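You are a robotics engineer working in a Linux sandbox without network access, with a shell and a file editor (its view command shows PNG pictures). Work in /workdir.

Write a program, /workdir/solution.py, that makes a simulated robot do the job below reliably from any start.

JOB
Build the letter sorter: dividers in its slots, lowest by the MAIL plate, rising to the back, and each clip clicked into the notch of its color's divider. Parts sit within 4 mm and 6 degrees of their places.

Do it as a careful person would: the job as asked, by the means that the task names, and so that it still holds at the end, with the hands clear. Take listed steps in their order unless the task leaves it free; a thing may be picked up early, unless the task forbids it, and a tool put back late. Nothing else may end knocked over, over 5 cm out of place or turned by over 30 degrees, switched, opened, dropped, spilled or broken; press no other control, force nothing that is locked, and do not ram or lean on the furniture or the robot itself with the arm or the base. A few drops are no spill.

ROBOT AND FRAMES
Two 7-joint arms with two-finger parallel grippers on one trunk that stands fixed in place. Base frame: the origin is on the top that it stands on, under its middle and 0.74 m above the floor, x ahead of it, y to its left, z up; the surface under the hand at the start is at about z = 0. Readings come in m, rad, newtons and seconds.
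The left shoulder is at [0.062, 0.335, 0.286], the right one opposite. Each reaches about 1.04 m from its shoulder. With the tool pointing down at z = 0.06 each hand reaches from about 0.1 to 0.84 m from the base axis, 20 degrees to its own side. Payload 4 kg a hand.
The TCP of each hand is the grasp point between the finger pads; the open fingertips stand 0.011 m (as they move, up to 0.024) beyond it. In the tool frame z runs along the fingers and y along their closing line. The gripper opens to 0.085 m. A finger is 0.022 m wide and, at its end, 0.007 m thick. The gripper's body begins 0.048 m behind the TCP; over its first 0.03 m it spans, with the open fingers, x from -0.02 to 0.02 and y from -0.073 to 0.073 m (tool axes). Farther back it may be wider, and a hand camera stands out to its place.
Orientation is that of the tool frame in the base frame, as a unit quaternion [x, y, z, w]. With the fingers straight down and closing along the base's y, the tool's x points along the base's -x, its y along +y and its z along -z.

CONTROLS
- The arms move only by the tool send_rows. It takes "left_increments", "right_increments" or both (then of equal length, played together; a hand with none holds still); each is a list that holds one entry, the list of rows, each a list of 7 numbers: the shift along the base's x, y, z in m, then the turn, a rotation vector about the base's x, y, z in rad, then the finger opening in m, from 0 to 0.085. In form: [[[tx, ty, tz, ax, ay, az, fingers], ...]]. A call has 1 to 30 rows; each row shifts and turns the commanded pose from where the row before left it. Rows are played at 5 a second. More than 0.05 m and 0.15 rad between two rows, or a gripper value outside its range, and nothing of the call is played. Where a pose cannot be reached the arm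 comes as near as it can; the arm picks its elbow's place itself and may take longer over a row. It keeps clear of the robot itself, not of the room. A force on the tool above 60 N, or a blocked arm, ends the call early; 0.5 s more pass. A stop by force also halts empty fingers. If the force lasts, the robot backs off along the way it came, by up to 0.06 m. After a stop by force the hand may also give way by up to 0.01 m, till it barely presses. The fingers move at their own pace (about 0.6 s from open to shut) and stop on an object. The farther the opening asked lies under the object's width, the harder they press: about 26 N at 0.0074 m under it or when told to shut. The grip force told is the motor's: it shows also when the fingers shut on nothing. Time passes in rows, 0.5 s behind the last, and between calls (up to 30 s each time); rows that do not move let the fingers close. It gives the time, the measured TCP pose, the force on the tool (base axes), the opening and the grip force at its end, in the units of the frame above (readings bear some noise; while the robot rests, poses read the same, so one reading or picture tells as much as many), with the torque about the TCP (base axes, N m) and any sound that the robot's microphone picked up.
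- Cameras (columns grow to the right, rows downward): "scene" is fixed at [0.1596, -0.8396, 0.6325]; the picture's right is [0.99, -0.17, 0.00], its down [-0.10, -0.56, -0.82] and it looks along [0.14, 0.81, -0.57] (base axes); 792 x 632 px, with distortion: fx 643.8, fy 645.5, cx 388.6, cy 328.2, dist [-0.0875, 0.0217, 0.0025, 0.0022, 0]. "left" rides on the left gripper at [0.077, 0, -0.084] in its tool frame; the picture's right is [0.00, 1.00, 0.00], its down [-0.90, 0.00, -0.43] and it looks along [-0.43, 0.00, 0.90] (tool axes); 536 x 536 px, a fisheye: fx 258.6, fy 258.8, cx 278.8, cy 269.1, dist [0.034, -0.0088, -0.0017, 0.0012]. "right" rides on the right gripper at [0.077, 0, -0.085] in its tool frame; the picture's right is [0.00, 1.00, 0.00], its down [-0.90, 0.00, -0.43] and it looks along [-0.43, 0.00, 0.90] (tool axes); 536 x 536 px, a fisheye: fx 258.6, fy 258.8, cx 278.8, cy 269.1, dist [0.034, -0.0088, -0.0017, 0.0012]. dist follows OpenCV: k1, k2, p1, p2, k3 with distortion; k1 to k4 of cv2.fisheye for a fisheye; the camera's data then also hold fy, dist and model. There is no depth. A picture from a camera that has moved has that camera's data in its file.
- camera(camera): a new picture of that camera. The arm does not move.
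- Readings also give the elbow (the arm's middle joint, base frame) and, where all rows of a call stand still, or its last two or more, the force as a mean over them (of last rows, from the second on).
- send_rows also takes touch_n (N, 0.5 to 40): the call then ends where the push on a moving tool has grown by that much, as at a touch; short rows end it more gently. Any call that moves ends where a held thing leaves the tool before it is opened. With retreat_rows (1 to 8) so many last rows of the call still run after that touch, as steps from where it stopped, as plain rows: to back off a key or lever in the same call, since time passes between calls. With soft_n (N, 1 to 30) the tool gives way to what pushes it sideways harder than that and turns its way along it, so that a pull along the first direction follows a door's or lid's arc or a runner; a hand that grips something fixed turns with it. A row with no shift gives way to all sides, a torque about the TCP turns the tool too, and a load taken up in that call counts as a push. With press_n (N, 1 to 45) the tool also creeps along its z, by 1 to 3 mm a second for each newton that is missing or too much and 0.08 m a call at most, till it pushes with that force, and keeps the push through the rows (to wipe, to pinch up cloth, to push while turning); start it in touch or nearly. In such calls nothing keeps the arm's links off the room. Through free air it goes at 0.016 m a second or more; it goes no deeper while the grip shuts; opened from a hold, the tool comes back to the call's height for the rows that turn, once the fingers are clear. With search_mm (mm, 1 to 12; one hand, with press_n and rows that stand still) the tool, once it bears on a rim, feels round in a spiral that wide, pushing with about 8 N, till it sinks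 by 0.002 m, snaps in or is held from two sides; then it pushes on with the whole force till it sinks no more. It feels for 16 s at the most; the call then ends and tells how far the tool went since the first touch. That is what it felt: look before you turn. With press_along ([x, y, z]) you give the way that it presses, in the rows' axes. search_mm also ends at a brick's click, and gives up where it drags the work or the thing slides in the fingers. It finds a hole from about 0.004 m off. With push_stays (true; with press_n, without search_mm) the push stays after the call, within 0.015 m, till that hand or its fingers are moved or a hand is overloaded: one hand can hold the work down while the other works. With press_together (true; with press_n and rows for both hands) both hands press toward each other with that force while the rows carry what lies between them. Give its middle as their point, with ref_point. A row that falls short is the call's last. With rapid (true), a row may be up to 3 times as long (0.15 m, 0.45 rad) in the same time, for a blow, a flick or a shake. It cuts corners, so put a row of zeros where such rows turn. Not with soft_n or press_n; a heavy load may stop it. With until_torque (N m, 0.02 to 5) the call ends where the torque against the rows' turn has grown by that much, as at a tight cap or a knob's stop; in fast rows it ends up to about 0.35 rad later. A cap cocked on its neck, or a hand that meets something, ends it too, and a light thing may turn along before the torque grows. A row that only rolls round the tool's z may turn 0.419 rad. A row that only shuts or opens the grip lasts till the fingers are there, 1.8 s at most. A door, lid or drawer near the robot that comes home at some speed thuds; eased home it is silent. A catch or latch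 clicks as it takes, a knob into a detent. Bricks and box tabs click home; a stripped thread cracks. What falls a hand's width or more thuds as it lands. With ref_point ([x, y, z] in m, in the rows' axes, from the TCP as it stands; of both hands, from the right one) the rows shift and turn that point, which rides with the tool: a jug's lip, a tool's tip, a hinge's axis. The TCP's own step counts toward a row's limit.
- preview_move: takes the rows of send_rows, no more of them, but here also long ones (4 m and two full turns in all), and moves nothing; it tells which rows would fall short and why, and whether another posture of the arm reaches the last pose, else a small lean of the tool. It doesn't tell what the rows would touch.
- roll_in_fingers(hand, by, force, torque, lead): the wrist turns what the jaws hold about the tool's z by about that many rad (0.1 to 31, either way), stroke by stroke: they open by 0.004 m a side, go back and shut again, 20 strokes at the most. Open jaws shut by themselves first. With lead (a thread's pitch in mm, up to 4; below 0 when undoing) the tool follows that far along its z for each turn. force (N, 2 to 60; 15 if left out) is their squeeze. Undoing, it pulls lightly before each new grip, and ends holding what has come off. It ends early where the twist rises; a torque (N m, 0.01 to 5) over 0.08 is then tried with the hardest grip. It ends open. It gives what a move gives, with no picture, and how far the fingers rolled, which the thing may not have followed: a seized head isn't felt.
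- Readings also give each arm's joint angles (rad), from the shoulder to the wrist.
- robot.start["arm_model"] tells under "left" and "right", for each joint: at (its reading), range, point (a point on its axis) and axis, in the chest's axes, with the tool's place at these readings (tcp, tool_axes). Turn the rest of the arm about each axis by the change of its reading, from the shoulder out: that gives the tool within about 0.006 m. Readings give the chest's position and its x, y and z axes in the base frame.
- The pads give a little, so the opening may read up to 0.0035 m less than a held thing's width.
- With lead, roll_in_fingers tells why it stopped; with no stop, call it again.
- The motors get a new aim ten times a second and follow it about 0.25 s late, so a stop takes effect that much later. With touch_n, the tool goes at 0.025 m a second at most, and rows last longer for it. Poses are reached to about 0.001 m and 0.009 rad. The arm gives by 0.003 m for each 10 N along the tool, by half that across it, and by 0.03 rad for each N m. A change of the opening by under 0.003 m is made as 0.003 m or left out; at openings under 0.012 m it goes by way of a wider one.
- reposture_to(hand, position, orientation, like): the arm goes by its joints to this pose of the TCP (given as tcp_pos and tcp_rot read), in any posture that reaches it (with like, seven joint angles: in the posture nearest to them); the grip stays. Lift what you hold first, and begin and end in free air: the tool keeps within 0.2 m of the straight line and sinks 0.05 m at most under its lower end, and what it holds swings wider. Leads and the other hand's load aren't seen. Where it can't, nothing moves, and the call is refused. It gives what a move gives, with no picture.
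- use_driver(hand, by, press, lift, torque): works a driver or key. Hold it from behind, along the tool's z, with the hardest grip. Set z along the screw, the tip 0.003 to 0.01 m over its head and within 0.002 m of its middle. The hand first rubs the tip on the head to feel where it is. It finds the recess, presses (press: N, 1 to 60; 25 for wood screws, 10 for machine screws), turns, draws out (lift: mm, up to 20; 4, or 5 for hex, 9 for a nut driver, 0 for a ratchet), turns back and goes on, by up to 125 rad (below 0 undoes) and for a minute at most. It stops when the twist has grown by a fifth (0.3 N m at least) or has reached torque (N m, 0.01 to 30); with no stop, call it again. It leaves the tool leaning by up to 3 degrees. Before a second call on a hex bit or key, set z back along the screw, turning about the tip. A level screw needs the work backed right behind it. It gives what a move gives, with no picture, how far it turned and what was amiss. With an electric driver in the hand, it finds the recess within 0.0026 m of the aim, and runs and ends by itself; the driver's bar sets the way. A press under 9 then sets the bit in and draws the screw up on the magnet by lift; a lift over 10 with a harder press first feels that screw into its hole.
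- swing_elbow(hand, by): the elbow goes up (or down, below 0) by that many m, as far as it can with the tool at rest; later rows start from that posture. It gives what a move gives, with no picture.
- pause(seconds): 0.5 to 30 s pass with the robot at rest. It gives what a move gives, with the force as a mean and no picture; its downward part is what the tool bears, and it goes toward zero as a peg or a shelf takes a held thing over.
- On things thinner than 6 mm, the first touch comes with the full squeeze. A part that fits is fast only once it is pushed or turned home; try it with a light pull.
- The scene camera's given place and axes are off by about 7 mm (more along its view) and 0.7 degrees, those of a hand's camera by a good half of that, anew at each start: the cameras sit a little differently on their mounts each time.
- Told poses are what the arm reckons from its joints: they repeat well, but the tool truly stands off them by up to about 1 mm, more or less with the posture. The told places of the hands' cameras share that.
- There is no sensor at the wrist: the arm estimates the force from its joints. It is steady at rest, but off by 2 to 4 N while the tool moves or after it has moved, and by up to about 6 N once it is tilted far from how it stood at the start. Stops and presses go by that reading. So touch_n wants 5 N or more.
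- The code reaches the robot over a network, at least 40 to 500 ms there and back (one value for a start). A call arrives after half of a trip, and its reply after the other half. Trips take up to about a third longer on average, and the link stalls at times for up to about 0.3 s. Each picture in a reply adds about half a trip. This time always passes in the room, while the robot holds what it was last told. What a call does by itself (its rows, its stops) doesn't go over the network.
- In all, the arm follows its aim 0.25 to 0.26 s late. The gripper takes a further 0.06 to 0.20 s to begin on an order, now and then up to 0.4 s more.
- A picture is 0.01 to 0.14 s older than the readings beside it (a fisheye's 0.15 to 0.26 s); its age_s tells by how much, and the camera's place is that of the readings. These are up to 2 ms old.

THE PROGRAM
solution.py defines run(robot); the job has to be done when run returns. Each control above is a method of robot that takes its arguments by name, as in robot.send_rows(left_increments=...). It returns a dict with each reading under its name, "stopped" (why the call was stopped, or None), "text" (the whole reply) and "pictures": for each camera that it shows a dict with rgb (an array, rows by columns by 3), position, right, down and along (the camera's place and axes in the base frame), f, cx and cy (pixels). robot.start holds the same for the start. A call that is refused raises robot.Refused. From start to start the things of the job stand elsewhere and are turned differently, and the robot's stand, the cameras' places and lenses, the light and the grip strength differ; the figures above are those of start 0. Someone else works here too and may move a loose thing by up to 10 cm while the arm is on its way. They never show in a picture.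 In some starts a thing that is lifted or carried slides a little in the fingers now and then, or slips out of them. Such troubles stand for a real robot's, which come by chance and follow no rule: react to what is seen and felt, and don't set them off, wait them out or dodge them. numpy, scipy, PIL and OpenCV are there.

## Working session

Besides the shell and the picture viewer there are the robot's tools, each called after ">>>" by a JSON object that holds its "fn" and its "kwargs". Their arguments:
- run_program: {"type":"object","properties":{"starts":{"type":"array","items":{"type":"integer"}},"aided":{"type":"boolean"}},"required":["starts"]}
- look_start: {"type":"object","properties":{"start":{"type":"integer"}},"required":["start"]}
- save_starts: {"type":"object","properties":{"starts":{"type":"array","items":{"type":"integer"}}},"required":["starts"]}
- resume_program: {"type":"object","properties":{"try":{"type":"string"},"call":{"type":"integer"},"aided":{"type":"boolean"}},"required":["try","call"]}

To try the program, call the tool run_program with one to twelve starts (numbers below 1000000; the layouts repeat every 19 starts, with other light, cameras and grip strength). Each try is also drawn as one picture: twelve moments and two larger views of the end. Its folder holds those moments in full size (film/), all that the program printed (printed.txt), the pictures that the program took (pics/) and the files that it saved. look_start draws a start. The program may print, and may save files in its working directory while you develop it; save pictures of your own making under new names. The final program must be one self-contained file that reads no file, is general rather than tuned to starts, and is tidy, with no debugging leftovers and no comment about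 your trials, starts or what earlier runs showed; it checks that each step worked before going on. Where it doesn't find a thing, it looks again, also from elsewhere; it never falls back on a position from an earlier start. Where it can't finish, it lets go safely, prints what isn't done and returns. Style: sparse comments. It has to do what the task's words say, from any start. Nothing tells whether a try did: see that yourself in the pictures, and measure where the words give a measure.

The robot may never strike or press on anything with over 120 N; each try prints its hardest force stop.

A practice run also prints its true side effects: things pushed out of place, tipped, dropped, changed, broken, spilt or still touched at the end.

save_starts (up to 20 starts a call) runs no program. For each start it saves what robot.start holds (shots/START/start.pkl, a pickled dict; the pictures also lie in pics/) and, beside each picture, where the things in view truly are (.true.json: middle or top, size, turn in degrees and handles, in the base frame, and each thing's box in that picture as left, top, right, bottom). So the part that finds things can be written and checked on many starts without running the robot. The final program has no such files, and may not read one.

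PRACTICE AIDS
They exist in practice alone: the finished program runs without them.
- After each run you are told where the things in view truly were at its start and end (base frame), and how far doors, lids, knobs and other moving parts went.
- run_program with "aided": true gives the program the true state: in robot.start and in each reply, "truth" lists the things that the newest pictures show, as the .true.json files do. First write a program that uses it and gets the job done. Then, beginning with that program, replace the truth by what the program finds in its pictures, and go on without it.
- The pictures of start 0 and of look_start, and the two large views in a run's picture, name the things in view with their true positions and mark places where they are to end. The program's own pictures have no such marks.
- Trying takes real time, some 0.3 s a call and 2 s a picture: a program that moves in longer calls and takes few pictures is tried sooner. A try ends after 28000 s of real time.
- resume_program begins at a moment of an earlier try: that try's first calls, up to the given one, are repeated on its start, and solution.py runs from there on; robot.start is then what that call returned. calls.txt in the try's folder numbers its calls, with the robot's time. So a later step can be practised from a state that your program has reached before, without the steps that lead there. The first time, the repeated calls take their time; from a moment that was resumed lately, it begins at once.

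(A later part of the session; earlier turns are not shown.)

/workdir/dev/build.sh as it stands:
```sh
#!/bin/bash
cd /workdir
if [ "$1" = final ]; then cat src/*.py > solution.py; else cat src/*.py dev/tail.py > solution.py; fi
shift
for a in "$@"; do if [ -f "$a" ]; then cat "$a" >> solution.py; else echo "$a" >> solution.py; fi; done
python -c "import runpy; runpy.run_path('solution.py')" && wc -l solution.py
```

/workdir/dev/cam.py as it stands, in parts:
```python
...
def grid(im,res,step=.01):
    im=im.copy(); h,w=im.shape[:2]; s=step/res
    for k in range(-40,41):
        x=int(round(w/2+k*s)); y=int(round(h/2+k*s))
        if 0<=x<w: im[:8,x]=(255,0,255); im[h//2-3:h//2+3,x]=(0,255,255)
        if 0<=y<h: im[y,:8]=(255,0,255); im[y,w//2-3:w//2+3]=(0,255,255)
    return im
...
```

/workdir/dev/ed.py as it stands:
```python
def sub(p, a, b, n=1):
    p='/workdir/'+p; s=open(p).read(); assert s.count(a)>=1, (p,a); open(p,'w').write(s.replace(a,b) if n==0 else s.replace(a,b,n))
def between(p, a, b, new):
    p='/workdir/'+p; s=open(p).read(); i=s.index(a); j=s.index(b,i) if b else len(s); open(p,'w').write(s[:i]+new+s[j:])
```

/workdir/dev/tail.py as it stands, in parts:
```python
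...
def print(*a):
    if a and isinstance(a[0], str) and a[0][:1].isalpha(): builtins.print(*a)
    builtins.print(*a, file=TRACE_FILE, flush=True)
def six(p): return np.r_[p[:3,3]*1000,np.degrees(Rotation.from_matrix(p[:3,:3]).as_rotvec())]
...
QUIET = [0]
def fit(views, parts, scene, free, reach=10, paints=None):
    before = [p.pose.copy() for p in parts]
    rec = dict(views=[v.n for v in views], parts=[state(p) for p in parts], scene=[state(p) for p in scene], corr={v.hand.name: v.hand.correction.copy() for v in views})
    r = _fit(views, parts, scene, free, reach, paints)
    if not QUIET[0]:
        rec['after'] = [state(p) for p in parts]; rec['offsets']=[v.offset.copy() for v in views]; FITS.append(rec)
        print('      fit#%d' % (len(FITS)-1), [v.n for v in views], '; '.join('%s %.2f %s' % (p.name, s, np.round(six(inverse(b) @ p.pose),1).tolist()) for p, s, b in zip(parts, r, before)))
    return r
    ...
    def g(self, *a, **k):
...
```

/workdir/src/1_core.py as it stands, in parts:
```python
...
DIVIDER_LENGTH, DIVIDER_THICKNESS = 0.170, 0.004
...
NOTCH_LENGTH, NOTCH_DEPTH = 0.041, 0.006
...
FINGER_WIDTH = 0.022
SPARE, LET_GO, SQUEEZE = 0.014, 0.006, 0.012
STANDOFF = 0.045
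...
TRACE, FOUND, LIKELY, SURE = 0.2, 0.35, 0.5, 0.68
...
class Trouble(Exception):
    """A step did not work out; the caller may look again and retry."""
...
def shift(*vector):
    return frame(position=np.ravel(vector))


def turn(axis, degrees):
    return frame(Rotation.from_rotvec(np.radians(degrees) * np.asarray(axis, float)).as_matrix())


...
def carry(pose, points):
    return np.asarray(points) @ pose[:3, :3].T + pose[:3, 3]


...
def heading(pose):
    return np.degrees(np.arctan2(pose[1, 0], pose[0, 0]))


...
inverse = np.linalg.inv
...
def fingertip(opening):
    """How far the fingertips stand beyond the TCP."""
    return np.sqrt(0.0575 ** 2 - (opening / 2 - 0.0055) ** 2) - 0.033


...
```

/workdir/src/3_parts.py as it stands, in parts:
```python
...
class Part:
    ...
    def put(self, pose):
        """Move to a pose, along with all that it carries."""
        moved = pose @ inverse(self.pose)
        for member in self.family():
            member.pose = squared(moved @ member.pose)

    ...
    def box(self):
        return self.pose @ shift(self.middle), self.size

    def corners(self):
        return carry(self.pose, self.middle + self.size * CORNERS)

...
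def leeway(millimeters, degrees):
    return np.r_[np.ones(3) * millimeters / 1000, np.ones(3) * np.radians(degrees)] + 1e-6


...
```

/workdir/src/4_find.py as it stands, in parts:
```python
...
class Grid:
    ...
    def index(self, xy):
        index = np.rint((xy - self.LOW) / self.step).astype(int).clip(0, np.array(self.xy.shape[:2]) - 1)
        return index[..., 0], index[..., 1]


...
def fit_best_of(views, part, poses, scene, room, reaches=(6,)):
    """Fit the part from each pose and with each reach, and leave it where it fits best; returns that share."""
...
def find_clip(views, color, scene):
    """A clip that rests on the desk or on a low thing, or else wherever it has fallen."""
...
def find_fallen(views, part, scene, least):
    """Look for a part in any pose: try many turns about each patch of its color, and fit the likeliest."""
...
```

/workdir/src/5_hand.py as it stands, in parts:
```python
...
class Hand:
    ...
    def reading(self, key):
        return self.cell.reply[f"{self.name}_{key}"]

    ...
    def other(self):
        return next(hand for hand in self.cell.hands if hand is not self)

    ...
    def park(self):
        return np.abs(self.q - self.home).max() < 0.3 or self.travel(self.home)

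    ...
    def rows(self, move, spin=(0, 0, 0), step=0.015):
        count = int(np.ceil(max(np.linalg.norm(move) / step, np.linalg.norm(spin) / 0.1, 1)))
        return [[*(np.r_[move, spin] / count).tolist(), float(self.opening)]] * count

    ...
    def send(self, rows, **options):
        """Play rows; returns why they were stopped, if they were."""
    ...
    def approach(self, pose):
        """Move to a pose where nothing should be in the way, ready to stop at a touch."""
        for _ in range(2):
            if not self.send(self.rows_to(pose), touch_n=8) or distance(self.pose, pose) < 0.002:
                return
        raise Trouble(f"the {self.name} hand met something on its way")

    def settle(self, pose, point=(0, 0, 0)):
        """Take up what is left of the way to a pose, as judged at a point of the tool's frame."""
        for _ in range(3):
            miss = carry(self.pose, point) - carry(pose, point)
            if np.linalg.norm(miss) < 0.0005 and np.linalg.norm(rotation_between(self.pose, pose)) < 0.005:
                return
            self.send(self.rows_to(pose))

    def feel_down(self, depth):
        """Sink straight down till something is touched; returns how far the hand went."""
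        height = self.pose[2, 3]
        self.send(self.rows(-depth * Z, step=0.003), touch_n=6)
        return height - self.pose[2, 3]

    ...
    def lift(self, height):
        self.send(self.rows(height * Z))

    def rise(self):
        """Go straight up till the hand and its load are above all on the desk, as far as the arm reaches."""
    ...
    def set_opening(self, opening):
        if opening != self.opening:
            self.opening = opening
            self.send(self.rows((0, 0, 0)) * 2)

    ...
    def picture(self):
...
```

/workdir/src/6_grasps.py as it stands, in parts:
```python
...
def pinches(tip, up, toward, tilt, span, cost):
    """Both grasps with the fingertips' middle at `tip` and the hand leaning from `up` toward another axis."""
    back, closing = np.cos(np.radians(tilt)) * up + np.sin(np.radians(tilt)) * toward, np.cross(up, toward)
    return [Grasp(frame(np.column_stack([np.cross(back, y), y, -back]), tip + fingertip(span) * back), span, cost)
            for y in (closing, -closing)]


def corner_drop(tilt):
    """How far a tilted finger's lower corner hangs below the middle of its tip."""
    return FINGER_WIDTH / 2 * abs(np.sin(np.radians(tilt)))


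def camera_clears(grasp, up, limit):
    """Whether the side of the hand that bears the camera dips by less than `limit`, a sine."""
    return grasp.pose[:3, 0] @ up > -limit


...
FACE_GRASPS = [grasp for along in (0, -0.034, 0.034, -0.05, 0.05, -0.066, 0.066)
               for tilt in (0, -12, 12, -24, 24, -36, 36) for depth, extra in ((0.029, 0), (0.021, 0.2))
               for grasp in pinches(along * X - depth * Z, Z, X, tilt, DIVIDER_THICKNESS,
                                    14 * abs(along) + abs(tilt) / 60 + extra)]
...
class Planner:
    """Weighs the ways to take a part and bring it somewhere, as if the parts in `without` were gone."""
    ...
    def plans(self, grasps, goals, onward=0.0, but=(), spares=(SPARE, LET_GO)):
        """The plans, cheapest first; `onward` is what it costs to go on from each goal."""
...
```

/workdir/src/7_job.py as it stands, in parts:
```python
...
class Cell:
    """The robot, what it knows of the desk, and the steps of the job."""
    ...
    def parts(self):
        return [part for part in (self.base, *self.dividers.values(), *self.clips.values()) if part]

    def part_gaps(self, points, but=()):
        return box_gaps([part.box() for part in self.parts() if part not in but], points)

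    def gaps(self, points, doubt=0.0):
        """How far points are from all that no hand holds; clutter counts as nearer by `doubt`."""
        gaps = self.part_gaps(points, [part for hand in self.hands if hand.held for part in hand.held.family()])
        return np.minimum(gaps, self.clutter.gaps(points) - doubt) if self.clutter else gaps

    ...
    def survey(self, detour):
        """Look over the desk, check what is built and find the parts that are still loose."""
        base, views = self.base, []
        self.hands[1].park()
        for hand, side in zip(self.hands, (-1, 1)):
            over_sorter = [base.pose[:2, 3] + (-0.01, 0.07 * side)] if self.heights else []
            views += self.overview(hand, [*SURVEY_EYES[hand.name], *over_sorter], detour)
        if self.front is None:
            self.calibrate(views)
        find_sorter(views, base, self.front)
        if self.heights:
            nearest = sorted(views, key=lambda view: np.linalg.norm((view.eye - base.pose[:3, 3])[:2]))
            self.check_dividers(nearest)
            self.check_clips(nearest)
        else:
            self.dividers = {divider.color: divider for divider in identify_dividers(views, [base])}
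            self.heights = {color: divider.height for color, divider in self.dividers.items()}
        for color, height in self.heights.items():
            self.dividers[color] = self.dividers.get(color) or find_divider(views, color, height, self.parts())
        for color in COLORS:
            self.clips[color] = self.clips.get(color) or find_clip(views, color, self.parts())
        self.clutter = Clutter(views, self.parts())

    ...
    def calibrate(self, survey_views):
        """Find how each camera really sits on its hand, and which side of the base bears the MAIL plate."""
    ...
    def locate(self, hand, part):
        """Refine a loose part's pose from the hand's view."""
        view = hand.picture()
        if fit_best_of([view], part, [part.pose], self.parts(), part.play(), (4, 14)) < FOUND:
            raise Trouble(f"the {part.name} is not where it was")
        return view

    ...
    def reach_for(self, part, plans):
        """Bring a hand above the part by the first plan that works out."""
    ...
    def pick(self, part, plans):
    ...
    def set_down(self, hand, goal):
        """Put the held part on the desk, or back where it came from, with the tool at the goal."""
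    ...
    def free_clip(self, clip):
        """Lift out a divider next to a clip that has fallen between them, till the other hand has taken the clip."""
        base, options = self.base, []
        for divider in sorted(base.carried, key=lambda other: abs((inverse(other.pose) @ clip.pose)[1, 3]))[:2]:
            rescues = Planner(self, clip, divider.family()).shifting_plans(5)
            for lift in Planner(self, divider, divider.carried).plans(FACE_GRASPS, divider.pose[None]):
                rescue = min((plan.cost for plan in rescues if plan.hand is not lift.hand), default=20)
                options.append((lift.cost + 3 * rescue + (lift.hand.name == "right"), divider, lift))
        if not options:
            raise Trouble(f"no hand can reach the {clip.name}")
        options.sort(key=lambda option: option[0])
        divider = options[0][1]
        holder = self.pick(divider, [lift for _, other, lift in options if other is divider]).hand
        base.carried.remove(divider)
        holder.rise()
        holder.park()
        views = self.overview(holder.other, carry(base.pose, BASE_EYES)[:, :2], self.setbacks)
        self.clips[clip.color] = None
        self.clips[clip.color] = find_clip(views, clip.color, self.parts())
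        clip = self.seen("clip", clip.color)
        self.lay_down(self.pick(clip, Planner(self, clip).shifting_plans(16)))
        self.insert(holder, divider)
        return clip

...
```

View /workdir/runs/026_start4/film.png

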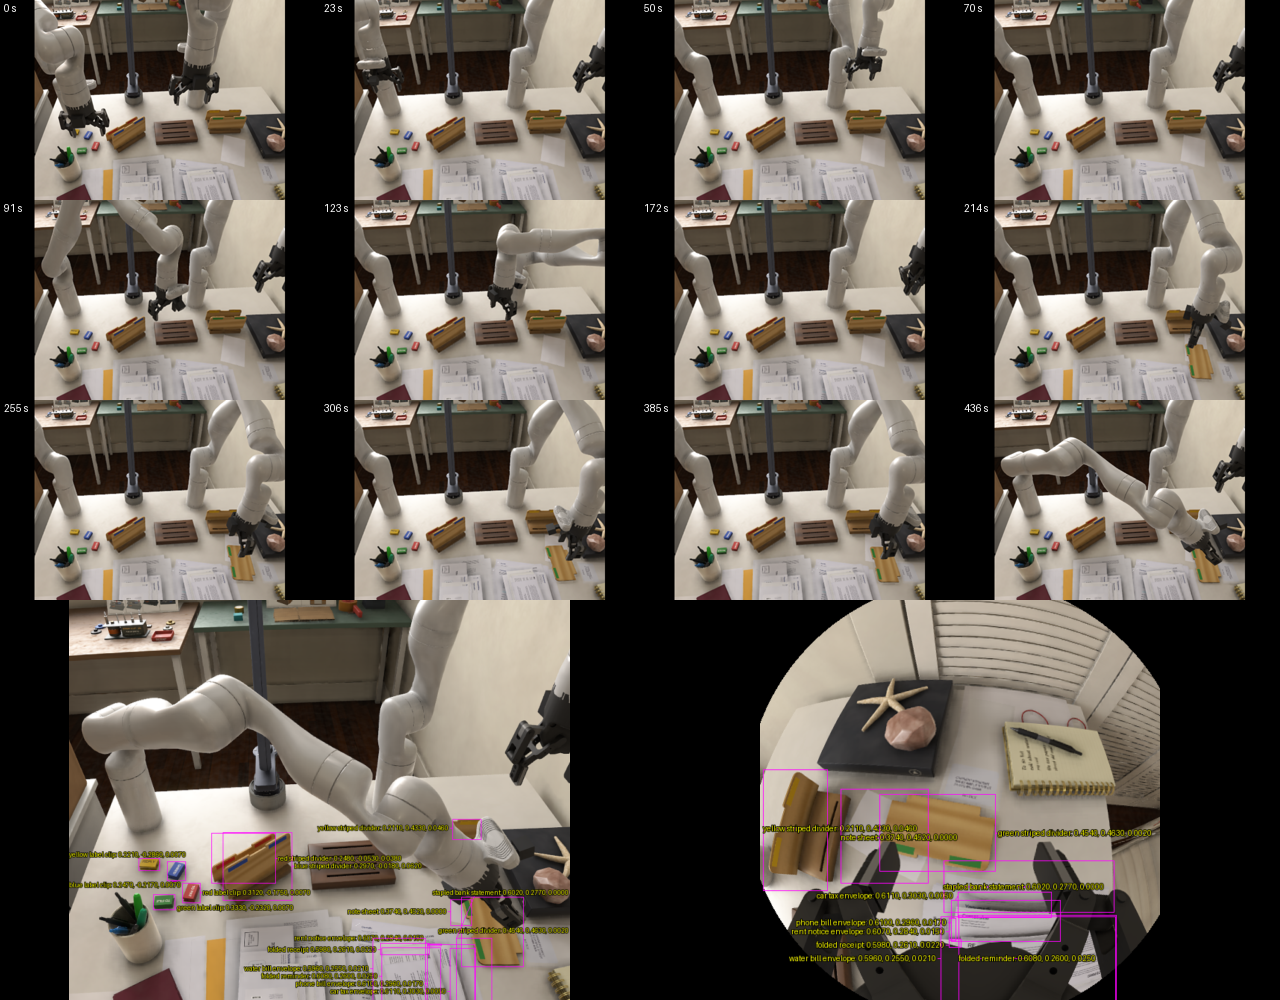

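```bash
cd /workdir; cat > dev/ear.py <<'EOF'


# ---- experiment: ways to pinch a lying divider
import zlib
def ear_variant(up, side, mode, tilt, skew):
    lean, depth, floor = np.radians(tilt), DIVIDER_THICKNESS - 0.0003, 0.0005 - NOTCH_DEPTH
    half = FINGER_WIDTH / 2 * np.cos(lean)
    outward = floor + (depth / np.tan(lean) - half if tilt > 0 else half - depth * np.tan(lean))
    if mode == 'in':
        span, toward = 0.027, Z
        tip = outward * Z
    else:
        across, toward = turn(Y, skew * side)[:3, [0, 2]].T
        span = 0.0645 / np.cos(np.radians(skew)) + 0.00006 * skew
        tip = side * (NOTCH_LENGTH * X + span * across) / 2 + outward * toward
    tip = tip + (corner_drop(tilt) + DIVIDER_THICKNESS / 2 - depth) * up
    return [g._replace(by_ear=True) for g in pinches(tip, up, toward, tilt, span, 0) if camera_clears(g, up, 0.45)]
VARIANTS = [('in', 0, 0, 8), ('out', 45, 10, 12), ('in', 34, 0, 8), ('in', 45, 0, 8), ('out', 34, 10, 12), ('in', 20, 0, 8), ('out', 0, 10, 12), ('in', 34, 0, 3), ('out', 45, 10, 3), ('in', -25, 0, 8), ('out', 55, 10, 12), ('in', 0, 0, 3)]
def truth_of(cell, name):
    t = [t for t in cell.reply.get('truth', []) if t['name'] == name]
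    return (np.round(np.array(t[0]['centre']) * 1000, 1).tolist(), round(t[0]['yaw'], 1)) if t else None
def experiment(robot):
    cell = Cell(robot); cell.survey(0)
    rng = np.random.default_rng(zlib.crc32(robot.start['pictures']['scene']['rgb'].tobytes()))
    d = cell.dividers['blue']; tname = 'blue striped divider'
    best = None
    for yaw in range(0, 360, 15):
        for x in np.arange(0.14, 0.4, 0.01):
            for y in np.arange(-0.48, 0.3, 0.01):
                lying = shift(x, y, 0.002) @ turn(Z, yaw) @ turn(X, 90) @ shift(-d.middle)
                if lying[0, 2] < -0.3 and x < 0.25: continue
                pts = carry(lying, [(a, 0, b) for a in np.linspace(-0.085, 0.085, 7) for b in np.linspace(-0.113, 0.02, 6)]) + (0, 0, 0.008)
                high = carry(lying, [(a, 0.06, b) for a in (-0.06, 0, 0.06) for b in (0.05, 0.1)])
                bare = cell.clutter.bare[cell.clutter.grid.index(pts[:, :2])]
                room = min(cell.part_gaps(pts, [d]).min(), cell.clutter.gaps(pts).min(), cell.gaps(high).min() - 0.02, 0.025) - 0.05 * (bare <= 0).mean() - 0.02 * abs(x - 0.27) - 0.01 * abs(y + 0.2)
                if pts[:, 0].min() > 0.09 and (best is None or room > best[0]): best = (room, lying)
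    print('room', best[0], six(best[1]))
    lying = best[1]; foot = carry(lying, (0, 0, -d.height))
    stand = shift(*foot[:2], 0) @ turn(Z, heading(lying)) @ turn(X, 20) @ shift(0, 0, d.height)
    plan = cell.pick(d, Planner(cell, d).plans(FACE_GRASPS, stand[None]))
    hand = plan.hand
    cell.set_down(hand, stand @ inverse(hand.hold)); d.put(lying)
    def look():
        views = []
        for h in (hand, hand.other):
            h.other.park()
            views = [h.picture() for dx in (0.0, 0.06) if h.aim(d.box()[0][:3, 3] * (1, 1, 0) + (dx, 0, 0.25), d.corners())]
            if views: break
        if not views: return print('no look')
        poses = [shift(a, b, 0) @ d.pose for a, b in ((0, 0), (0.015, 0), (-0.015, 0), (0, 0.015), (0, -0.015))]
        QUIET[0] += 1
        share = fit_best_of(views, d, poses, cell.parts(), leeway(8, 6), [14])
        if share < SURE: find_fallen(views, d, [p for p in cell.parts() if p is not d], 0.3)
        QUIET[0] -= 1
        print('look', round(share, 2), np.round(d.box()[0][:3, 3] * 1000, 1), round(heading(d.pose), 1), d.pose[2, :3], truth_of(cell, tname))
    look()
    first = rng.integers(len(VARIANTS))
    for k in range(COUNT):
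        mode, tilt, skew, squeeze = variant = VARIANTS[(first + k) % len(VARIANTS)]
        up = np.copysign(1, d.pose[2, 1]) * Y
        way = -1 if mode == 'in' else 1
        grasps = [g for side in ((1,) if mode == 'in' else (-1, 1)) for g in ear_variant(up, side, mode, tilt, skew)]
        try:
            plan = cell.reach_for(d, Planner(cell, d).plans(grasps, d.pose[None], spares=[way * LET_GO]))
            hand, grasp = plan.hand, plan.grasp
            hand.approach(d.pose @ grasp.pose @ shift(0, 0, -STANDOFF)); cell.locate(hand, d)
            pose = d.pose @ grasp.pose; before = d.pose.copy()
            advance = fingertip(grasp.span) - fingertip(hand.width)
            above = shift(0, 0, 0.007) @ pose @ shift(0, 0, advance)
            hand.approach(above); hand.settle(above)
            f0 = hand.reading('wrist_force')[2]
            sunk = hand.feel_down(0.013)
            v = hand.picture(); f1 = hand.reading('wrist_force')[2]; t0 = truth_of(cell, tname); err = np.round(d.box()[0][:3, 3] * 1000, 1)
            aim = grasp.span - way * squeeze / 1000
            hand.set_opening(aim); w = hand.width; f2 = hand.reading('wrist_force')[2]; gf = hand.reading('gripper_force')
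            hand.picture(); t1 = truth_of(cell, tname); w1 = w2 = w3 = 0; moved = None; g1 = g2 = 0
            if abs(gf) > 6 or way * (w - aim) > 0.0015:
                spot = hand.pose
                hand.lift(0.05); w1 = hand.width; g1 = hand.reading('gripper_force')
                if abs(g1) > 6 or way * (w1 - aim) > 0.0015:
                    hand.send(hand.rows((0, 0, 0.04)) + hand.rows((0.03, 0.03, 0)) + hand.rows((-0.03, -0.03, 0))); w2 = hand.width; g2 = hand.reading('gripper_force')
                    v2 = hand.picture(); w3 = hand.width
                    d.put(hand.pose @ inverse(spot) @ before); b = d.pose.copy(); s = fit([v2], [d], [], {d: leeway(3, 12)}, 14)[0]; moved = round(s, 2), np.round(six(inverse(b) @ d.pose), 1).tolist()
                    hand.approach(shift(0, 0, 0.02) @ spot); hand.feel_down(0.022)
            print('RESULT', variant, hand.name, 'view', v.n, 'sunk %.1f' % (sunk * 1000), 'fz', f0, f1, f2, 'grip', gf, g1, g2, 'w', [round(x * 1000, 1) for x in (w, w1, w2, w3)], 'moved', moved, 'est', err, t0, t1)
            d.put(before)
            hand.set_opening(grasp.span + way * (LET_GO + 0.002)); hand.rise()
        except Trouble as trouble:
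            print('trouble', variant, trouble)
            for h in cell.hands: h.rise()
        look()
COUNT = 12
_run = experiment
EOF
python - <<'EOF'
exec(open('/workdir/dev/ed.py').read())
sub('src/7_job.py','''        if self.front is None:
            self.calibrate(views)''','''        if len(views) < 2:
            raise Trouble("the hands cannot look over the desk")
        if self.front is None:
            self.calibrate(views)''')
sub('src/7_job.py','''        self.clips[clip.color] = None
        self.clips[clip.color] = find_clip(views, clip.color, self.parts())''','''        self.clips[clip.color] = None
        self.clips[clip.color] = views and find_clip(views, clip.color, self.parts())''')
EOF
dev/build.sh dev dev/ear.py
```

```text
2034 solution.py
```

>>> {"fn": "run_program", "kwargs": {"starts": [2,4,7,11], "aided": true}}

```text
start 2: the program ran to its end; ended at 792 s after 443 calls; force stops 0; side effects: none; picture: runs/027_start2/film.png
truly, at the start (base frame, m): red striped divider middle [0.181, -0.005, 0.038], turned -106.0 degrees; yellow striped divider middle [0.157, 0.392, 0.046], turned -86.0 degrees; green striped divider middle [0.217, 0.396, 0.054], turned -86.0 degrees; blue striped divider middle [0.239, -0.022, 0.062], turned -106.0 degrees; red label clip middle [0.277, -0.174, 0.007], turned 69.0 degrees; yellow label clip middle [0.163, -0.338, 0.007], turned 173.0 degrees; green label clip middle [0.281, -0.295, 0.007], turned 115.0 degrees; blue label clip middle [0.221, -0.141, 0.007], turned 10.0 degrees; button of the rear black pen middle [0.417, -0.234, 0.121], slid to -0.0 (shut 0.0, open 0.006); teal marker cap middle [0.397, -0.228, 0.117], turned -164.0 degrees; button of the blue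 pen middle [0.423, -0.274, 0.121], slid to -0.0 (shut 0.0, open 0.006); green highlighter cap middle [0.361, -0.245, 0.107], turned -163.0 degrees; button of the front black pen middle [0.352, -0.279, 0.127], slid to -0.0 (shut 0.0, open 0.006); button of the side black pen middle [0.397, -0.297, 0.12], slid to -0.0 (shut 0.0, open 0.006); folded receipt middle [0.548, 0.261, 0.022], turned 0.0 degrees; folded reminder middle [0.558, 0.26, 0.025], turned -1.0 degrees
truly, at the end (base frame, m): red striped divider middle [0.181, -0.005, 0.038], turned -106.0 degrees; yellow striped divider middle [0.157, 0.392, 0.046], turned -86.0 degrees; green striped divider middle [0.217, 0.396, 0.054], turned -86.0 degrees; blue striped divider middle [0.357, 0.255, 0.004], turned -84.0 degrees; red label clip middle [0.277, -0.174, 0.007], turned 69.0 degrees; yellow label clip middle [0.163, -0.338, 0.007], turned 173.0 degrees; green label clip middle [0.281, -0.295, 0.007], turned 115.0 degrees; blue label clip middle [0.221, -0.141, 0.007], turned 10.0 degrees; note sheet middle [0.33, 0.437, 0.0], its own corners [[0.281, 0.513, 0.0], [0.241, 0.421, 0.0], [0.378, 0.361, 0.0], [0.419, 0.453, 0.0]], 100% lying open; stapled clinic bill middle [0.515, 0.243, 0.002], turned 76.0 degrees; stapled lease middle [0.533, 0.247, 0.003], turned 90.0 degrees; car tax envelope middle [0.561, 0.303, 0.005], turned -5.0 degrees; phone bill envelope middle [0.571, 0.287, 0.017], turned -10.0 degrees; rent notice envelope middle [0.567, 0.275, 0.016], turned -7.0 degrees; stapled bank statement middle [0.551, 0.277, 0.0], turned 84.0 degrees; trash bill envelope middle [0.564, 0.259, 0.007], turned -3.0 degrees
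truly, parts that move: button of the rear black pen slides from 0 (shut) to 6 (open) mm: -0 at the start, -0 to -0 on the way, -0 at the end; button of the blue pen slides from 0 (shut) to 6 (open) mm: -0 at the start, -0 to -0 on the way, -0 at the end; button of the front black pen slides from 0 (shut) to 6 (open) mm: -0 at the start, -0 to -0 on the way, -0 at the end; button of the side black pen slides from 0 (shut) to 6 (open) mm: -0 at the start, -0 to -0 on the way, -0 at the end; near louvred closet door turns from 0 (shut) to 75 (open) degrees: -0 at the start, -0 to -0 on the way, -0 at the end
, 0] moved None est [371.5 251.   13. ] ([371.0, 250.0, 11.0], -86.0) ([370.0, 251.0, 11.0], -87.0)
look 0.98 [368.5 253.8  11.5] 94.7 [0.   0.98 0.18] ([369.0, 253.0, 12.0], -85.0)
RESULT ('out', 45, 10, 3) left view 48 sunk 11.7 fz 0.8 1.6 0.8 grip 17.3 17.2 17.0 w [66.0, 66.0, 66.0, 66.0] moved (np.float64(0.94), [1.9, -3.8, -3.1, 1.9, 0.5, -0.3]) est [368.2 254.1  12. ] ([368.0, 253.0, 10.0], -85.0) ([365.0, 254.0, 9.0], -85.0)
look 0.97 [366.  256.7  11.1] 96.2 [0.   0.98 0.17] ([366.0, 256.0, 11.0], -84.0)
RESULT ('in', -25, 0, 8) right view 55 sunk 12.4 fz -1.0 3.0 2.6 grip 0.1 0 0 w [35.5, 0, 0, 0] moved None est [367.5 256.8  10.4] ([364.0, 256.0, 10.0], -85.0) ([363.0, 257.0, 11.0], -84.0)
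look 0.98 [364.1 256.5   9.8] 96.3 [-0.    0.99  0.15] ([363.0, 257.0, 10.0], -84.0)
RESULT ('out', 55, 10, 12) left view 61 sunk 12.6 fz 0.4 -0.3 0.5 grip 0.3 0 0 w [54.0, 0, 0, 0] moved None est [362.3 257.3  10.4] ([359.0, 255.0, 4.0], -86.0) ([359.0, 254.0, 4.0], -87.0)
look 0.98 [358.6 255.2   4. ] 93.2 [-0.01  1.    0.04] ([359.0, 254.0, 4.0], -87.0)
RESULT ('in', 0, 0, 3) left view 67 sunk 0.2 fz 5.8 4.5 3.6 grip 0.0 0 0 w [30.5, 0, 0, 0] moved None est [359.4 254.7   4.9] ([359.0, 254.0, 4.0], -87.0) ([359.0, 254.0, 4.0], -87.0)
look 0.95 [358.9 255.    4. ] 93.1 [-0.01  1.    0.03] ([359.0, 254.0, 4.0], -87.0)
RESULT ('in', 0, 0, 8) left view 73 sunk 7.9 fz -0.2 0.4 -1.5 grip 0.0 0 0 w [35.2, 0, 0, 0] moved None est [359.  255.1   4.7] ([359.0, 254.0, 4.0], -87.0) ([359.0, 255.0, 5.0], -86.0)
look 0.93 [358.7 255.3   4.1] 93.4 [-0.01  1.    0.03] ([358.0, 255.0, 4.0], -87.0)
RESULT ('out', 45, 10, 12) left view 79 sunk 7.9 fz -0.4 0.4 3.6 grip 31.6 31.8 31.6 w [65.5, 65.3, 65.3, 65.3] moved (np.float64(0.95), [1.5, -0.7, -0.1, -28.4, 0.6, 4.9]) est [357.7 255.2   4.8] ([358.0, 255.0, 4.0], -87.0) ([357.0, 256.0, 4.0], -86.0)
look 0.98 [358.6 255.1   3.8] 95.3 [-0.    1.    0.03] ([359.0, 254.0, 4.0], -85.0)
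RESULT ('in', 34, 0, 8) left view 86 sunk 8.5 fz -0.9 1.2 0.6 grip 0.0 0 0 w [35.5, 0, 0, 0] moved None est [358.1 255.1   4.5] ([357.0, 254.0, 4.0], -85.0) ([358.0, 255.0, 5.0], -84.0)
look 0.98 [357.1 255.6   4.1] 95.3 [-0.    1.    0.04] ([357.0, 255.0, 4.0], -84.0)
RESULT ('in', 45, 0, 8) left view 92 sunk 8.8 fz -0.7 0.3 -1.2 grip 0.0 0 0 w [35.5, 0, 0, 0] moved None est [356.9 255.8   4.8] ([357.0, 255.0, 4.0], -84.0) ([357.0, 255.0, 5.0], -84.0)
look 0.98 [356.7 255.6   4.3] 95.4 [-0.    1.    0.04] ([357.0, 255.0, 4.0], -84.0)
cpu 79 MB 414

start 4: the program ran to its end; ended at 682 s after 385 calls; force stops 0; side effects: none; picture: runs/027_start4/film.png
truly, at the start (base frame, m): red striped divider middle [0.248, -0.053, 0.038], turned -55.0 degrees; yellow striped divider middle [0.211, 0.434, 0.046], turned -94.0 degrees; green striped divider middle [0.271, 0.43, 0.054], turned -94.0 degrees; blue striped divider middle [0.297, -0.018, 0.062], turned -55.0 degrees; red label clip middle [0.312, -0.175, 0.007], turned 168.0 degrees; yellow label clip middle [0.221, -0.286, 0.007], turned -97.0 degrees; green label clip middle [0.333, -0.232, 0.007], turned 91.0 degrees; blue label clip middle [0.247, -0.217, 0.007], turned 160.0 degrees; teal marker cap middle [0.447, -0.228, 0.117], turned -164.0 degrees; button of the rear black pen middle [0.467, -0.234, 0.121], slid to -0.0 (shut 0.0, open 0.006); green highlighter cap middle [0.411, -0.245, 0.107], turned -163.0 degrees; button of the blue pen middle [0.473, -0.274, 0.121], slid to -0.0 (shut 0.0, open 0.006); button of the front black pen middle [0.402, -0.279, 0.127], slid to -0.0 (shut 0.0, open 0.006); button of the side black pen middle [0.447, -0.297, 0.12], slid to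 -0.0 (shut 0.0, open 0.006); black pen middle [0.419, -0.254, 0.063], turned 170.0 degrees; black pen middle [0.447, -0.264, 0.06], turned 144.0 degrees
truly, at the end (base frame, m): red striped divider middle [0.248, -0.053, 0.038], turned -55.0 degrees; yellow striped divider middle [0.211, 0.434, 0.046], turned -94.0 degrees; green striped divider middle [0.271, 0.43, 0.054], turned -94.0 degrees; blue striped divider middle [0.347, -0.365, 0.002], turned 57.0 degrees; red label clip middle [0.312, -0.175, 0.007], turned 168.0 degrees; yellow label clip middle [0.159, -0.234, 0.007], turned -154.0 degrees; green label clip middle [0.333, -0.232, 0.007], turned 91.0 degrees; blue label clip middle [0.247, -0.217, 0.007], turned 160.0 degrees; button of the front black pen middle [0.408, -0.286, 0.121], slid to -0.0 (shut 0.0, open 0.006); button of the side black pen middle [0.447, -0.297, 0.12], slid to -0.0 (shut 0.0, open 0.006); green highlighter cap middle [0.423, -0.232, 0.11], turned -161.0 degrees; teal marker cap middle [0.441, -0.227, 0.116], turned -164.0 degrees; button of the blue pen middle [0.473, -0.274, 0.121], slid to -0.0 (shut 0.0, open 0.006); button of the rear black pen middle [0.466, -0.232, 0.12], slid to -0.0 (shut 0.0, open 0.006); black pen middle [0.423, -0.254, 0.061], turned 164.0 degrees; black pen middle [0.427, -0.266, 0.06], turned 152.0 degrees
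truly, parts that move: button of the rear black pen slides from 0 (shut) to 6 (open) mm: -0 at the start, -0 to -0 on the way, -0 at the end; button of the blue pen slides from 0 (shut) to 6 (open) mm: -0 at the start, -0 to -0 on the way, -0 at the end; button of the front black pen slides from 0 (shut) to 6 (open) mm: -0 at the start, -0 to -0 on the way, -0 at the end; button of the side black pen slides from 0 (shut) to 6 (open) mm: -0 at the start, -0 to -0 on the way, -0 at the end; near louvred closet door turns from 0 (shut) to 75 (open) degrees: -0 at the start, -0 to -0 on the way, -0 at the end
d None est [ 286.2 -364.1    2.1] ([286.0, -365.0, 2.0], 14.0) ([286.0, -365.0, 2.0], 14.0)
look 0.98 [ 286.2 -365.4    2.2] -165.9 [-0.01  1.    0.01] ([286.0, -365.0, 2.0], 14.0)
RESULT ('out', 55, 10, 12) left view 42 sunk 8.5 fz 1.9 1.4 3.6 grip 43.2 43.8 43.8 w [65.5, 65.5, 65.5, 65.5] moved (np.float64(0.94), [-0.4, 0.2, -2.7, -8.1, -0.1, 1.8]) est [ 286.6 -366.     3.3] ([286.0, -365.0, 2.0], 14.0) ([287.0, -368.0, 2.0], 14.0)
look 0.94 [ 288.7 -368.7    1.9] -165.0 [-0.01  1.    0.01] ([288.0, -367.0, 2.0], 15.0)
trouble ('in', 0, 0, 3) no hand can reach the blue divider
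look 0.91 [ 288.9 -368.5    2.1] -165.0 [-0.    1.    0.01] ([288.0, -367.0, 2.0], 15.0)
trouble ('in', 0, 0, 8) no hand can reach the blue divider
look 0.9 [ 288.9 -368.6    2.1] -165.0 [-0.  1.  0.] ([288.0, -367.0, 2.0], 15.0)
RESULT ('out', 45, 10, 12) left view 53 sunk 7.7 fz -0.5 1.1 3.4 grip 43.9 43.9 44.0 w [65.5, 65.5, 65.5, 65.5] moved (np.float64(0.94), [0.1, 0.4, -1.7, -22.1, 0.4, 4.2]) est [ 289.1 -368.7    2.8] ([288.0, -368.0, 2.0], 15.0) ([289.0, -370.0, 2.0], 15.0)
look 0.91 [ 290.7 -370.7    1.9] -163.3 [-0.01  1.    0.01] ([290.0, -369.0, 2.0], 16.0)
RESULT ('in', 34, 0, 8) left view 60 sunk 8.2 fz 2.3 0.8 0.5 grip 0.2 0 0 w [35.5, 0, 0, 0] moved None est [ 290.7 -371.     2.9] ([291.0, -370.0, 2.0], 16.0) ([290.0, -370.0, 2.0], 17.0)
look 0.92 [ 290.6 -371.4    2.1] -163.0 [-0.    1.    0.01] ([290.0, -370.0, 2.0], 17.0)
RESULT ('in', 45, 0, 8) left view 66 sunk 9.4 fz 1.8 0.5 0.3 grip 0.0 0 0 w [35.3, 0, 0, 0] moved None est [ 290.5 -371.6    3.1] ([290.0, -371.0, 2.0], 17.0) ([290.0, -371.0, 2.0], 17.0)
look 0.9 [ 290.6 -372.1    1.9] -162.8 [-0.    1.    0.01] ([290.0, -371.0, 2.0], 17.0)
RESULT ('out', 34, 10, 12) left view 72 sunk 8.1 fz 1.1 1.3 3.7 grip 42.0 40.0 0.1 w [65.3, 65.3, 54.5, 54.5] moved (np.float64(0.07), [1.0, -0.3, 0.1, -10.5, 3.8, 18.2]) est [ 290.4 -372.1    2.8] ([290.0, -371.0, 2.0], 17.0) ([291.0, -374.0, 2.0], 17.0)
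look 0.08 [ 346.2 -362.8    2.5] -123.9 [ 0.    1.   -0.01] ([346.0, -362.0, 2.0], 56.0)
trouble ('in', 20, 0, 8) no hand can reach the blue divider
look 0.9 [ 346.3 -363.6    2.5] -124.0 [-0.01  1.   -0.  ] ([346.0, -362.0, 2.0], 56.0)
RESULT ('out', 0, 10, 12) left view 81 sunk 4.1 fz 0.5 0.0 7.0 grip 0.9 0 0 w [52.3, 0, 0, 0] moved None est [ 346.6 -363.8    2.3] ([346.0, -362.0, 2.0], 56.0) ([347.0, -365.0, 2.0], 57.0)
look 0.9 [ 347.6 -366.4    2.5] -123.1 [-0.01  1.    0.  ] ([347.0, -365.0, 2.0], 57.0)
cpu 78 MB 419

start 7: the program ran to its end; ended at 640 s after 366 calls; force stops 0; side effects: none; picture: runs/027_start7/film.png
truly, at the start (base frame, m): red striped divider middle [0.163, -0.037, 0.038], turned -90.0 degrees; yellow striped divider middle [0.163, 0.393, 0.046], turned -92.0 degrees; green striped divider middle [0.222, 0.391, 0.054], turned -92.0 degrees; blue striped divider middle [0.223, -0.037, 0.062], turned -90.0 degrees; red label clip middle [0.28, -0.073, 0.007], turned 16.0 degrees; yellow label clip middle [0.176, -0.203, 0.007], turned 178.0 degrees; green label clip middle [0.28, -0.141, 0.007], turned 89.0 degrees; blue label clip middle [0.206, -0.156, 0.007], turned -176.0 degrees; teal marker cap middle [0.397, -0.228, 0.117], turned -164.0 degrees; button of the rear black pen middle [0.417, -0.234, 0.121], slid to -0.0 (shut 0.0, open 0.006); green highlighter cap middle [0.361, -0.245, 0.107], turned -163.0 degrees; button of the front black pen middle [0.352, -0.279, 0.127], slid to -0.0 (shut 0.0, open 0.006); button of the blue pen middle [0.423, -0.274, 0.121], slid to -0.0 (shut 0.0, open 0.006); bank notice envelope middle [0.491, -0.008, 0.02], turned 179.0 degrees; black pen middle [0.369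, -0.254, 0.063], turned 170.0 degrees; button of the side black pen middle [0.397, -0.297, 0.12], slid to -0.0 (shut 0.0, open 0.006)
truly, at the end (base frame, m): red striped divider middle [0.163, -0.037, 0.038], turned -90.0 degrees; yellow striped divider middle [0.163, 0.393, 0.046], turned -92.0 degrees; blue striped divider middle [0.24, -0.358, 0.002], turned 18.0 degrees; red label clip middle [0.28, -0.073, 0.007], turned 16.0 degrees; yellow label clip middle [0.176, -0.203, 0.007], turned 178.0 degrees; green label clip middle [0.28, -0.141, 0.007], turned 89.0 degrees; blue label clip middle [0.206, -0.156, 0.007], turned -176.0 degrees; button of the front black pen middle [0.358, -0.286, 0.121], slid to -0.0 (shut 0.0, open 0.006); green highlighter cap middle [0.362, -0.246, 0.103], turned -173.0 degrees; button of the side black pen middle [0.397, -0.297, 0.12], slid to -0.0 (shut 0.0, open 0.006); teal marker cap middle [0.396, -0.228, 0.115], turned -162.0 degrees; black pen middle [0.374, -0.254, 0.061], turned 161.0 degrees; black pen middle [0.378, -0.266, 0.06], turned 151.0 degrees; button of the blue pen middle [0.424, -0.274, 0.121], slid to -0.0 (shut 0.0, open 0.006); blue pen middle [0.388, -0.272, 0.061], turned 152.0 degrees; button of the rear black pen middle [0.419, -0.236, 0.121], slid to -0.0 (shut 0.0, open 0.006)
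truly, parts that move: button of the rear black pen slides from 0 (shut) to 6 (open) mm: -0 at the start, -0 to -0 on the way, -0 at the end; button of the front black pen slides from 0 (shut) to 6 (open) mm: -0 at the start, -0 to -0 on the way, -0 at the end; button of the blue pen slides from 0 (shut) to 6 (open) mm: -0 at the start, -0 to -0 on the way, -0 at the end; button of the side black pen slides from 0 (shut) to 6 (open) mm: -0 at the start, -0 to -0 on the way, -0 at the end; near louvred closet door turns from 0 (shut) to 75 (open) degrees: -0 at the start, -0 to -0 on the way, -0 at the end
, 29.0)
trouble ('in', 34, 0, 8) no hand can reach the blue divider
look 0.97 [ 246.9 -347.5    2.5] -151.8 [-0.01  1.    0.01] ([247.0, -348.0, 2.0], 29.0)
trouble ('in', 45, 0, 8) no hand can reach the blue divider
look 0.98 [ 246.6 -347.5    2.2] -151.9 [-0.01  1.    0.01] ([247.0, -348.0, 2.0], 29.0)
RESULT ('out', 34, 10, 12) left view 40 sunk 8.5 fz -0.7 0.6 3.3 grip 26.9 0.0 0 w [65.3, 54.1, 0, 0] moved None est [ 247.2 -347.7    1.9] ([247.0, -348.0, 2.0], 29.0) ([248.0, -349.0, 2.0], 29.0)
look 0.98 [ 245.5 -349.6    2.2] -159.0 [-0.01  1.    0.01] ([246.0, -350.0, 2.0], 22.0)
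RESULT ('in', 20, 0, 8) left view 46 sunk 6.9 fz 0.5 1.0 0.6 grip 0.0 0 0 w [34.8, 0, 0, 0] moved None est [ 245.7 -350.4    2.1] ([246.0, -351.0, 2.0], 22.0) ([246.0, -351.0, 2.0], 22.0)
look 0.98 [ 245.4 -350.5    2.1] -159.0 [-0.    1.    0.01] ([246.0, -351.0, 2.0], 22.0)
RESULT ('out', 0, 10, 12) left view 52 sunk 8.7 fz 0.7 2.1 2.9 grip 26.5 27.1 26.8 w [66.3, 66.0, 66.0, 66.0] moved (np.float64(0.9), [1.0, -1.1, -0.4, -13.6, -0.4, -3.2]) est [ 244.9 -350.8    2.2] ([246.0, -351.0, 2.0], 22.0) ([245.0, -352.0, 2.0], 22.0)
look 0.98 [ 243.3 -353.     2.2] -160.3 [-0.    1.    0.01] ([244.0, -353.0, 2.0], 20.0)
RESULT ('in', 34, 0, 3) left view 59 sunk 7.2 fz 0.4 0.9 0.2 grip 0.0 0 0 w [29.6, 0, 0, 0] moved None est [ 243.9 -353.9    2.1] ([244.0, -354.0, 2.0], 20.0) ([244.0, -354.0, 2.0], 20.0)
look 0.98 [ 243.3 -353.6    2.2] -160.4 [-0.01  1.    0.01] ([244.0, -354.0, 2.0], 20.0)
RESULT ('out', 45, 10, 3) right view 65 sunk 6.8 fz -0.4 0.7 6.0 grip 16.0 16.1 15.5 w [65.5, 65.5, 65.5, 65.5] moved (np.float64(0.96), [2.0, -0.5, -0.3, -32.4, 0.1, -5.9]) est [ 243.9 -354.6    0.9] ([244.0, -354.0, 2.0], 20.0) ([243.0, -356.0, 2.0], 21.0)
look 0.98 [ 241.2 -355.5    1.3] -161.5 [-0.01  1.   -0.  ] ([241.0, -355.0, 2.0], 19.0)
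trouble ('in', -25, 0, 8) no hand can reach the blue divider
look 0.98 [ 241.4 -355.7    1.4] -161.5 [-0.01  1.   -0.  ] ([241.0, -355.0, 2.0], 19.0)
RESULT ('out', 55, 10, 12) left view 74 sunk 8.2 fz 0.3 1.2 3.2 grip 27.4 26.5 27.3 w [65.5, 65.5, 65.5, 65.5] moved (np.float64(0.95), [0.3, -0.2, -1.9, -17.4, 0.3, -3.4]) est [ 240.7 -355.8    2.1] ([241.0, -355.0, 2.0], 19.0) ([242.0, -358.0, 2.0], 20.0)
look 0.98 [ 240.1 -357.6    2.1] -162.9 [-0.    1.    0.01] ([240.0, -358.0, 2.0], 18.0)
trouble ('in', 0, 0, 3) no hand can reach the blue divider
look 0.98 [ 240.  -357.6    2.1] -162.9 [-0.01  1.    0.01] ([240.0, -358.0, 2.0], 18.0)
cpu 76 MB 417

start 11: the program ran to its end; ended at 429 s after 212 calls; force stops 0; side effects: none; picture: runs/027_start11/film.png
truly, at the start (base frame, m): red striped divider middle [0.162, -0.039, 0.038], turned -87.0 degrees; yellow striped divider middle [0.156, 0.444, 0.046], turned -88.0 degrees; green striped divider middle [0.216, 0.447, 0.054], turned -88.0 degrees; blue striped divider middle [0.222, -0.036, 0.062], turned -87.0 degrees; red label clip middle [0.287, -0.024, 0.007], turned -26.0 degrees; yellow label clip middle [0.175, -0.325, 0.007], turned 59.0 degrees; green label clip middle [0.226, -0.16, 0.007], turned -129.0 degrees; blue label clip middle [0.277, -0.15, 0.013], turned -108.0 degrees; teal marker cap middle [0.397, -0.228, 0.117], turned -164.0 degrees; button of the rear black pen middle [0.417, -0.234, 0.121], slid to -0.0 (shut 0.0, open 0.006); green highlighter cap middle [0.361, -0.245, 0.107], turned -163.0 degrees; bank notice envelope middle [0.491, -0.008, 0.02], turned 179.0 degrees; stapled course notes middle [0.473, 0.02, 0.005], turned -88.0 degrees; button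 of the front black pen middle [0.352, -0.279, 0.127], slid to -0.0 (shut 0.0, open 0.006); button of the blue pen middle [0.423, -0.274, 0.121], slid to -0.0 (shut 0.0, open 0.006); stapled loan statement middle [0.485, 0.034, 0.005], turned -92.0 degrees
truly, at the end (base frame, m): red striped divider middle [0.162, -0.039, 0.038], turned -87.0 degrees; yellow striped divider middle [0.156, 0.444, 0.046], turned -88.0 degrees; green striped divider middle [0.216, 0.447, 0.054], turned -88.0 degrees; blue striped divider middle [0.262, -0.28, 0.002], turned 104.0 degrees; red label clip middle [0.287, -0.024, 0.007], turned -26.0 degrees; yellow label clip middle [0.174, -0.325, 0.007], turned 59.0 degrees; green label clip middle [0.226, -0.16, 0.007], turned -129.0 degrees; blue label clip middle [0.277, -0.15, 0.013], turned -108.0 degrees; button of the front black pen middle [0.353, -0.279, 0.127], slid to -0.0 (shut 0.0, open 0.006); green highlighter cap middle [0.361, -0.245, 0.107], turned -163.0 degrees; teal marker cap middle [0.397, -0.228, 0.117], turned -165.0 degrees; black pen middle [0.37, -0.254, 0.063], turned 168.0 degrees; button of the rear black pen middle [0.417, -0.234, 0.121], slid to -0.0 (shut 0.0, open 0.006); button of the side black pen middle [0.397, -0.297, 0.12], slid to -0.0 (shut 0.0, open 0.006); black pen middle [0.377, -0.266, 0.06], turned 151.0 degrees; button of the blue pen middle [0.423, -0.274, 0.121], slid to -0.0 (shut 0.0, open 0.006)
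truly, parts that move: button of the rear black pen slides from 0 (shut) to 6 (open) mm: -0 at the start, -0 to -0 on the way, -0 at the end; button of the front black pen slides from 0 (shut) to 6 (open) mm: -0 at the start, -0 to -0 on the way, -0 at the end; button of the blue pen slides from 0 (shut) to 6 (open) mm: -0 at the start, -0 to -0 on the way, -0 at the end; button of the side black pen slides from 0 (shut) to 6 (open) mm: -0 at the start, -0 to -0 on the way, -0 at the end; near louvred closet door turns from 0 (shut) to 75 (open) degrees: -0 at the start, -0 to -0 on the way, -0 at the end
room 0.005037867396033237 [ 215.43 -294.62    2.     75.73  -58.11  -58.11]
look 0.96 [ 262.9 -278.4    2.1] -75.0 [-0.01  1.    0.02] ([263.0, -278.0, 2.0], 105.0)
RESULT ('out', 0, 10, 12) left view 23 sunk 7.5 fz -2.1 0.2 1.6 grip 31.8 31.2 32.4 w [65.5, 65.5, 65.5, 65.5] moved (np.float64(0.93), [0.3, -0.4, 0.3, -15.1, -0.3, -3.3]) est [ 262.5 -278.     2.6] ([263.0, -278.0, 2.0], 105.0) ([263.0, -278.0, 2.0], 105.0)
look 0.98 [ 262.8 -280.3    2.1] -75.9 [-0.    1.    0.01] ([263.0, -280.0, 2.0], 104.0)
trouble ('in', 34, 0, 3) no hand can reach the blue divider
look 0.97 [ 262.7 -280.3    2.1] -76.0 [-0.01  1.    0.02] ([263.0, -280.0, 2.0], 104.0)
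trouble ('out', 45, 10, 3) no hand can reach the blue divider
look 0.96 [ 262.6 -280.5    2.1] -76.0 [-0.01  1.    0.01] ([263.0, -280.0, 2.0], 104.0)
RESULT ('in', -25, 0, 8) left view 34 sunk 7.1 fz -2.1 -2.5 -3.4 grip 0.1 0 0 w [36.0, 0, 0, 0] moved None est [ 262.  -280.1    2.9] ([263.0, -280.0, 2.0], 104.0) ([262.0, -280.0, 2.0], 104.0)
look 0.96 [ 262.4 -279.7    2.3] -76.3 [0.01 1.   0.01] ([262.0, -280.0, 2.0], 104.0)
trouble ('out', 55, 10, 12) no hand can reach the blue divider
look 0.97 [ 262. -280.    2.] -76.4 [-0.01  1.    0.01] ([262.0, -280.0, 2.0], 104.0)
trouble ('in', 0, 0, 3) no hand can reach the blue divider
look 0.97 [ 262.3 -280.1    2.2] -76.4 [-0.01  1.    0.02] ([262.0, -280.0, 2.0], 104.0)
trouble ('in', 0, 0, 8) no hand can reach the blue divider
look 0.97 [ 262.3 -280.1    2.1] -76.4 [-0.01  1.    0.01] ([262.0, -280.0, 2.0], 104.0)
trouble ('out', 45, 10, 12) no hand can reach the blue divider
look 0.97 [ 262.1 -280.1    1.8] -76.4 [-0.    1.    0.01] ([262.0, -280.0, 2.0], 104.0)
trouble ('in', 34, 0, 8) no hand can reach the blue divider
look 0.97 [ 262.1 -280.     2. ] -76.3 [-0.    1.    0.01] ([262.0, -280.0, 2.0], 104.0)
trouble ('in', 45, 0, 8) no hand can reach the blue divider
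look 0.97 [ 262.2 -280.1    2. ] -76.4 [-0.    1.    0.02] ([262.0, -280.0, 2.0], 104.0)
trouble ('out', 34, 10, 12) no hand can reach the blue divider
look 0.96 [ 262.4 -280.3    2.1] -76.4 [-0.    1.    0.01] ([262.0, -280.0, 2.0], 104.0)
trouble ('in', 20, 0, 8) no hand can reach the blue divider
look 0.98 [ 262.1 -280.2    1.9] -76.4 [-0.01  1.    0.01] ([262.0, -280.0, 2.0], 104.0)
cpu 72 MB 415
```

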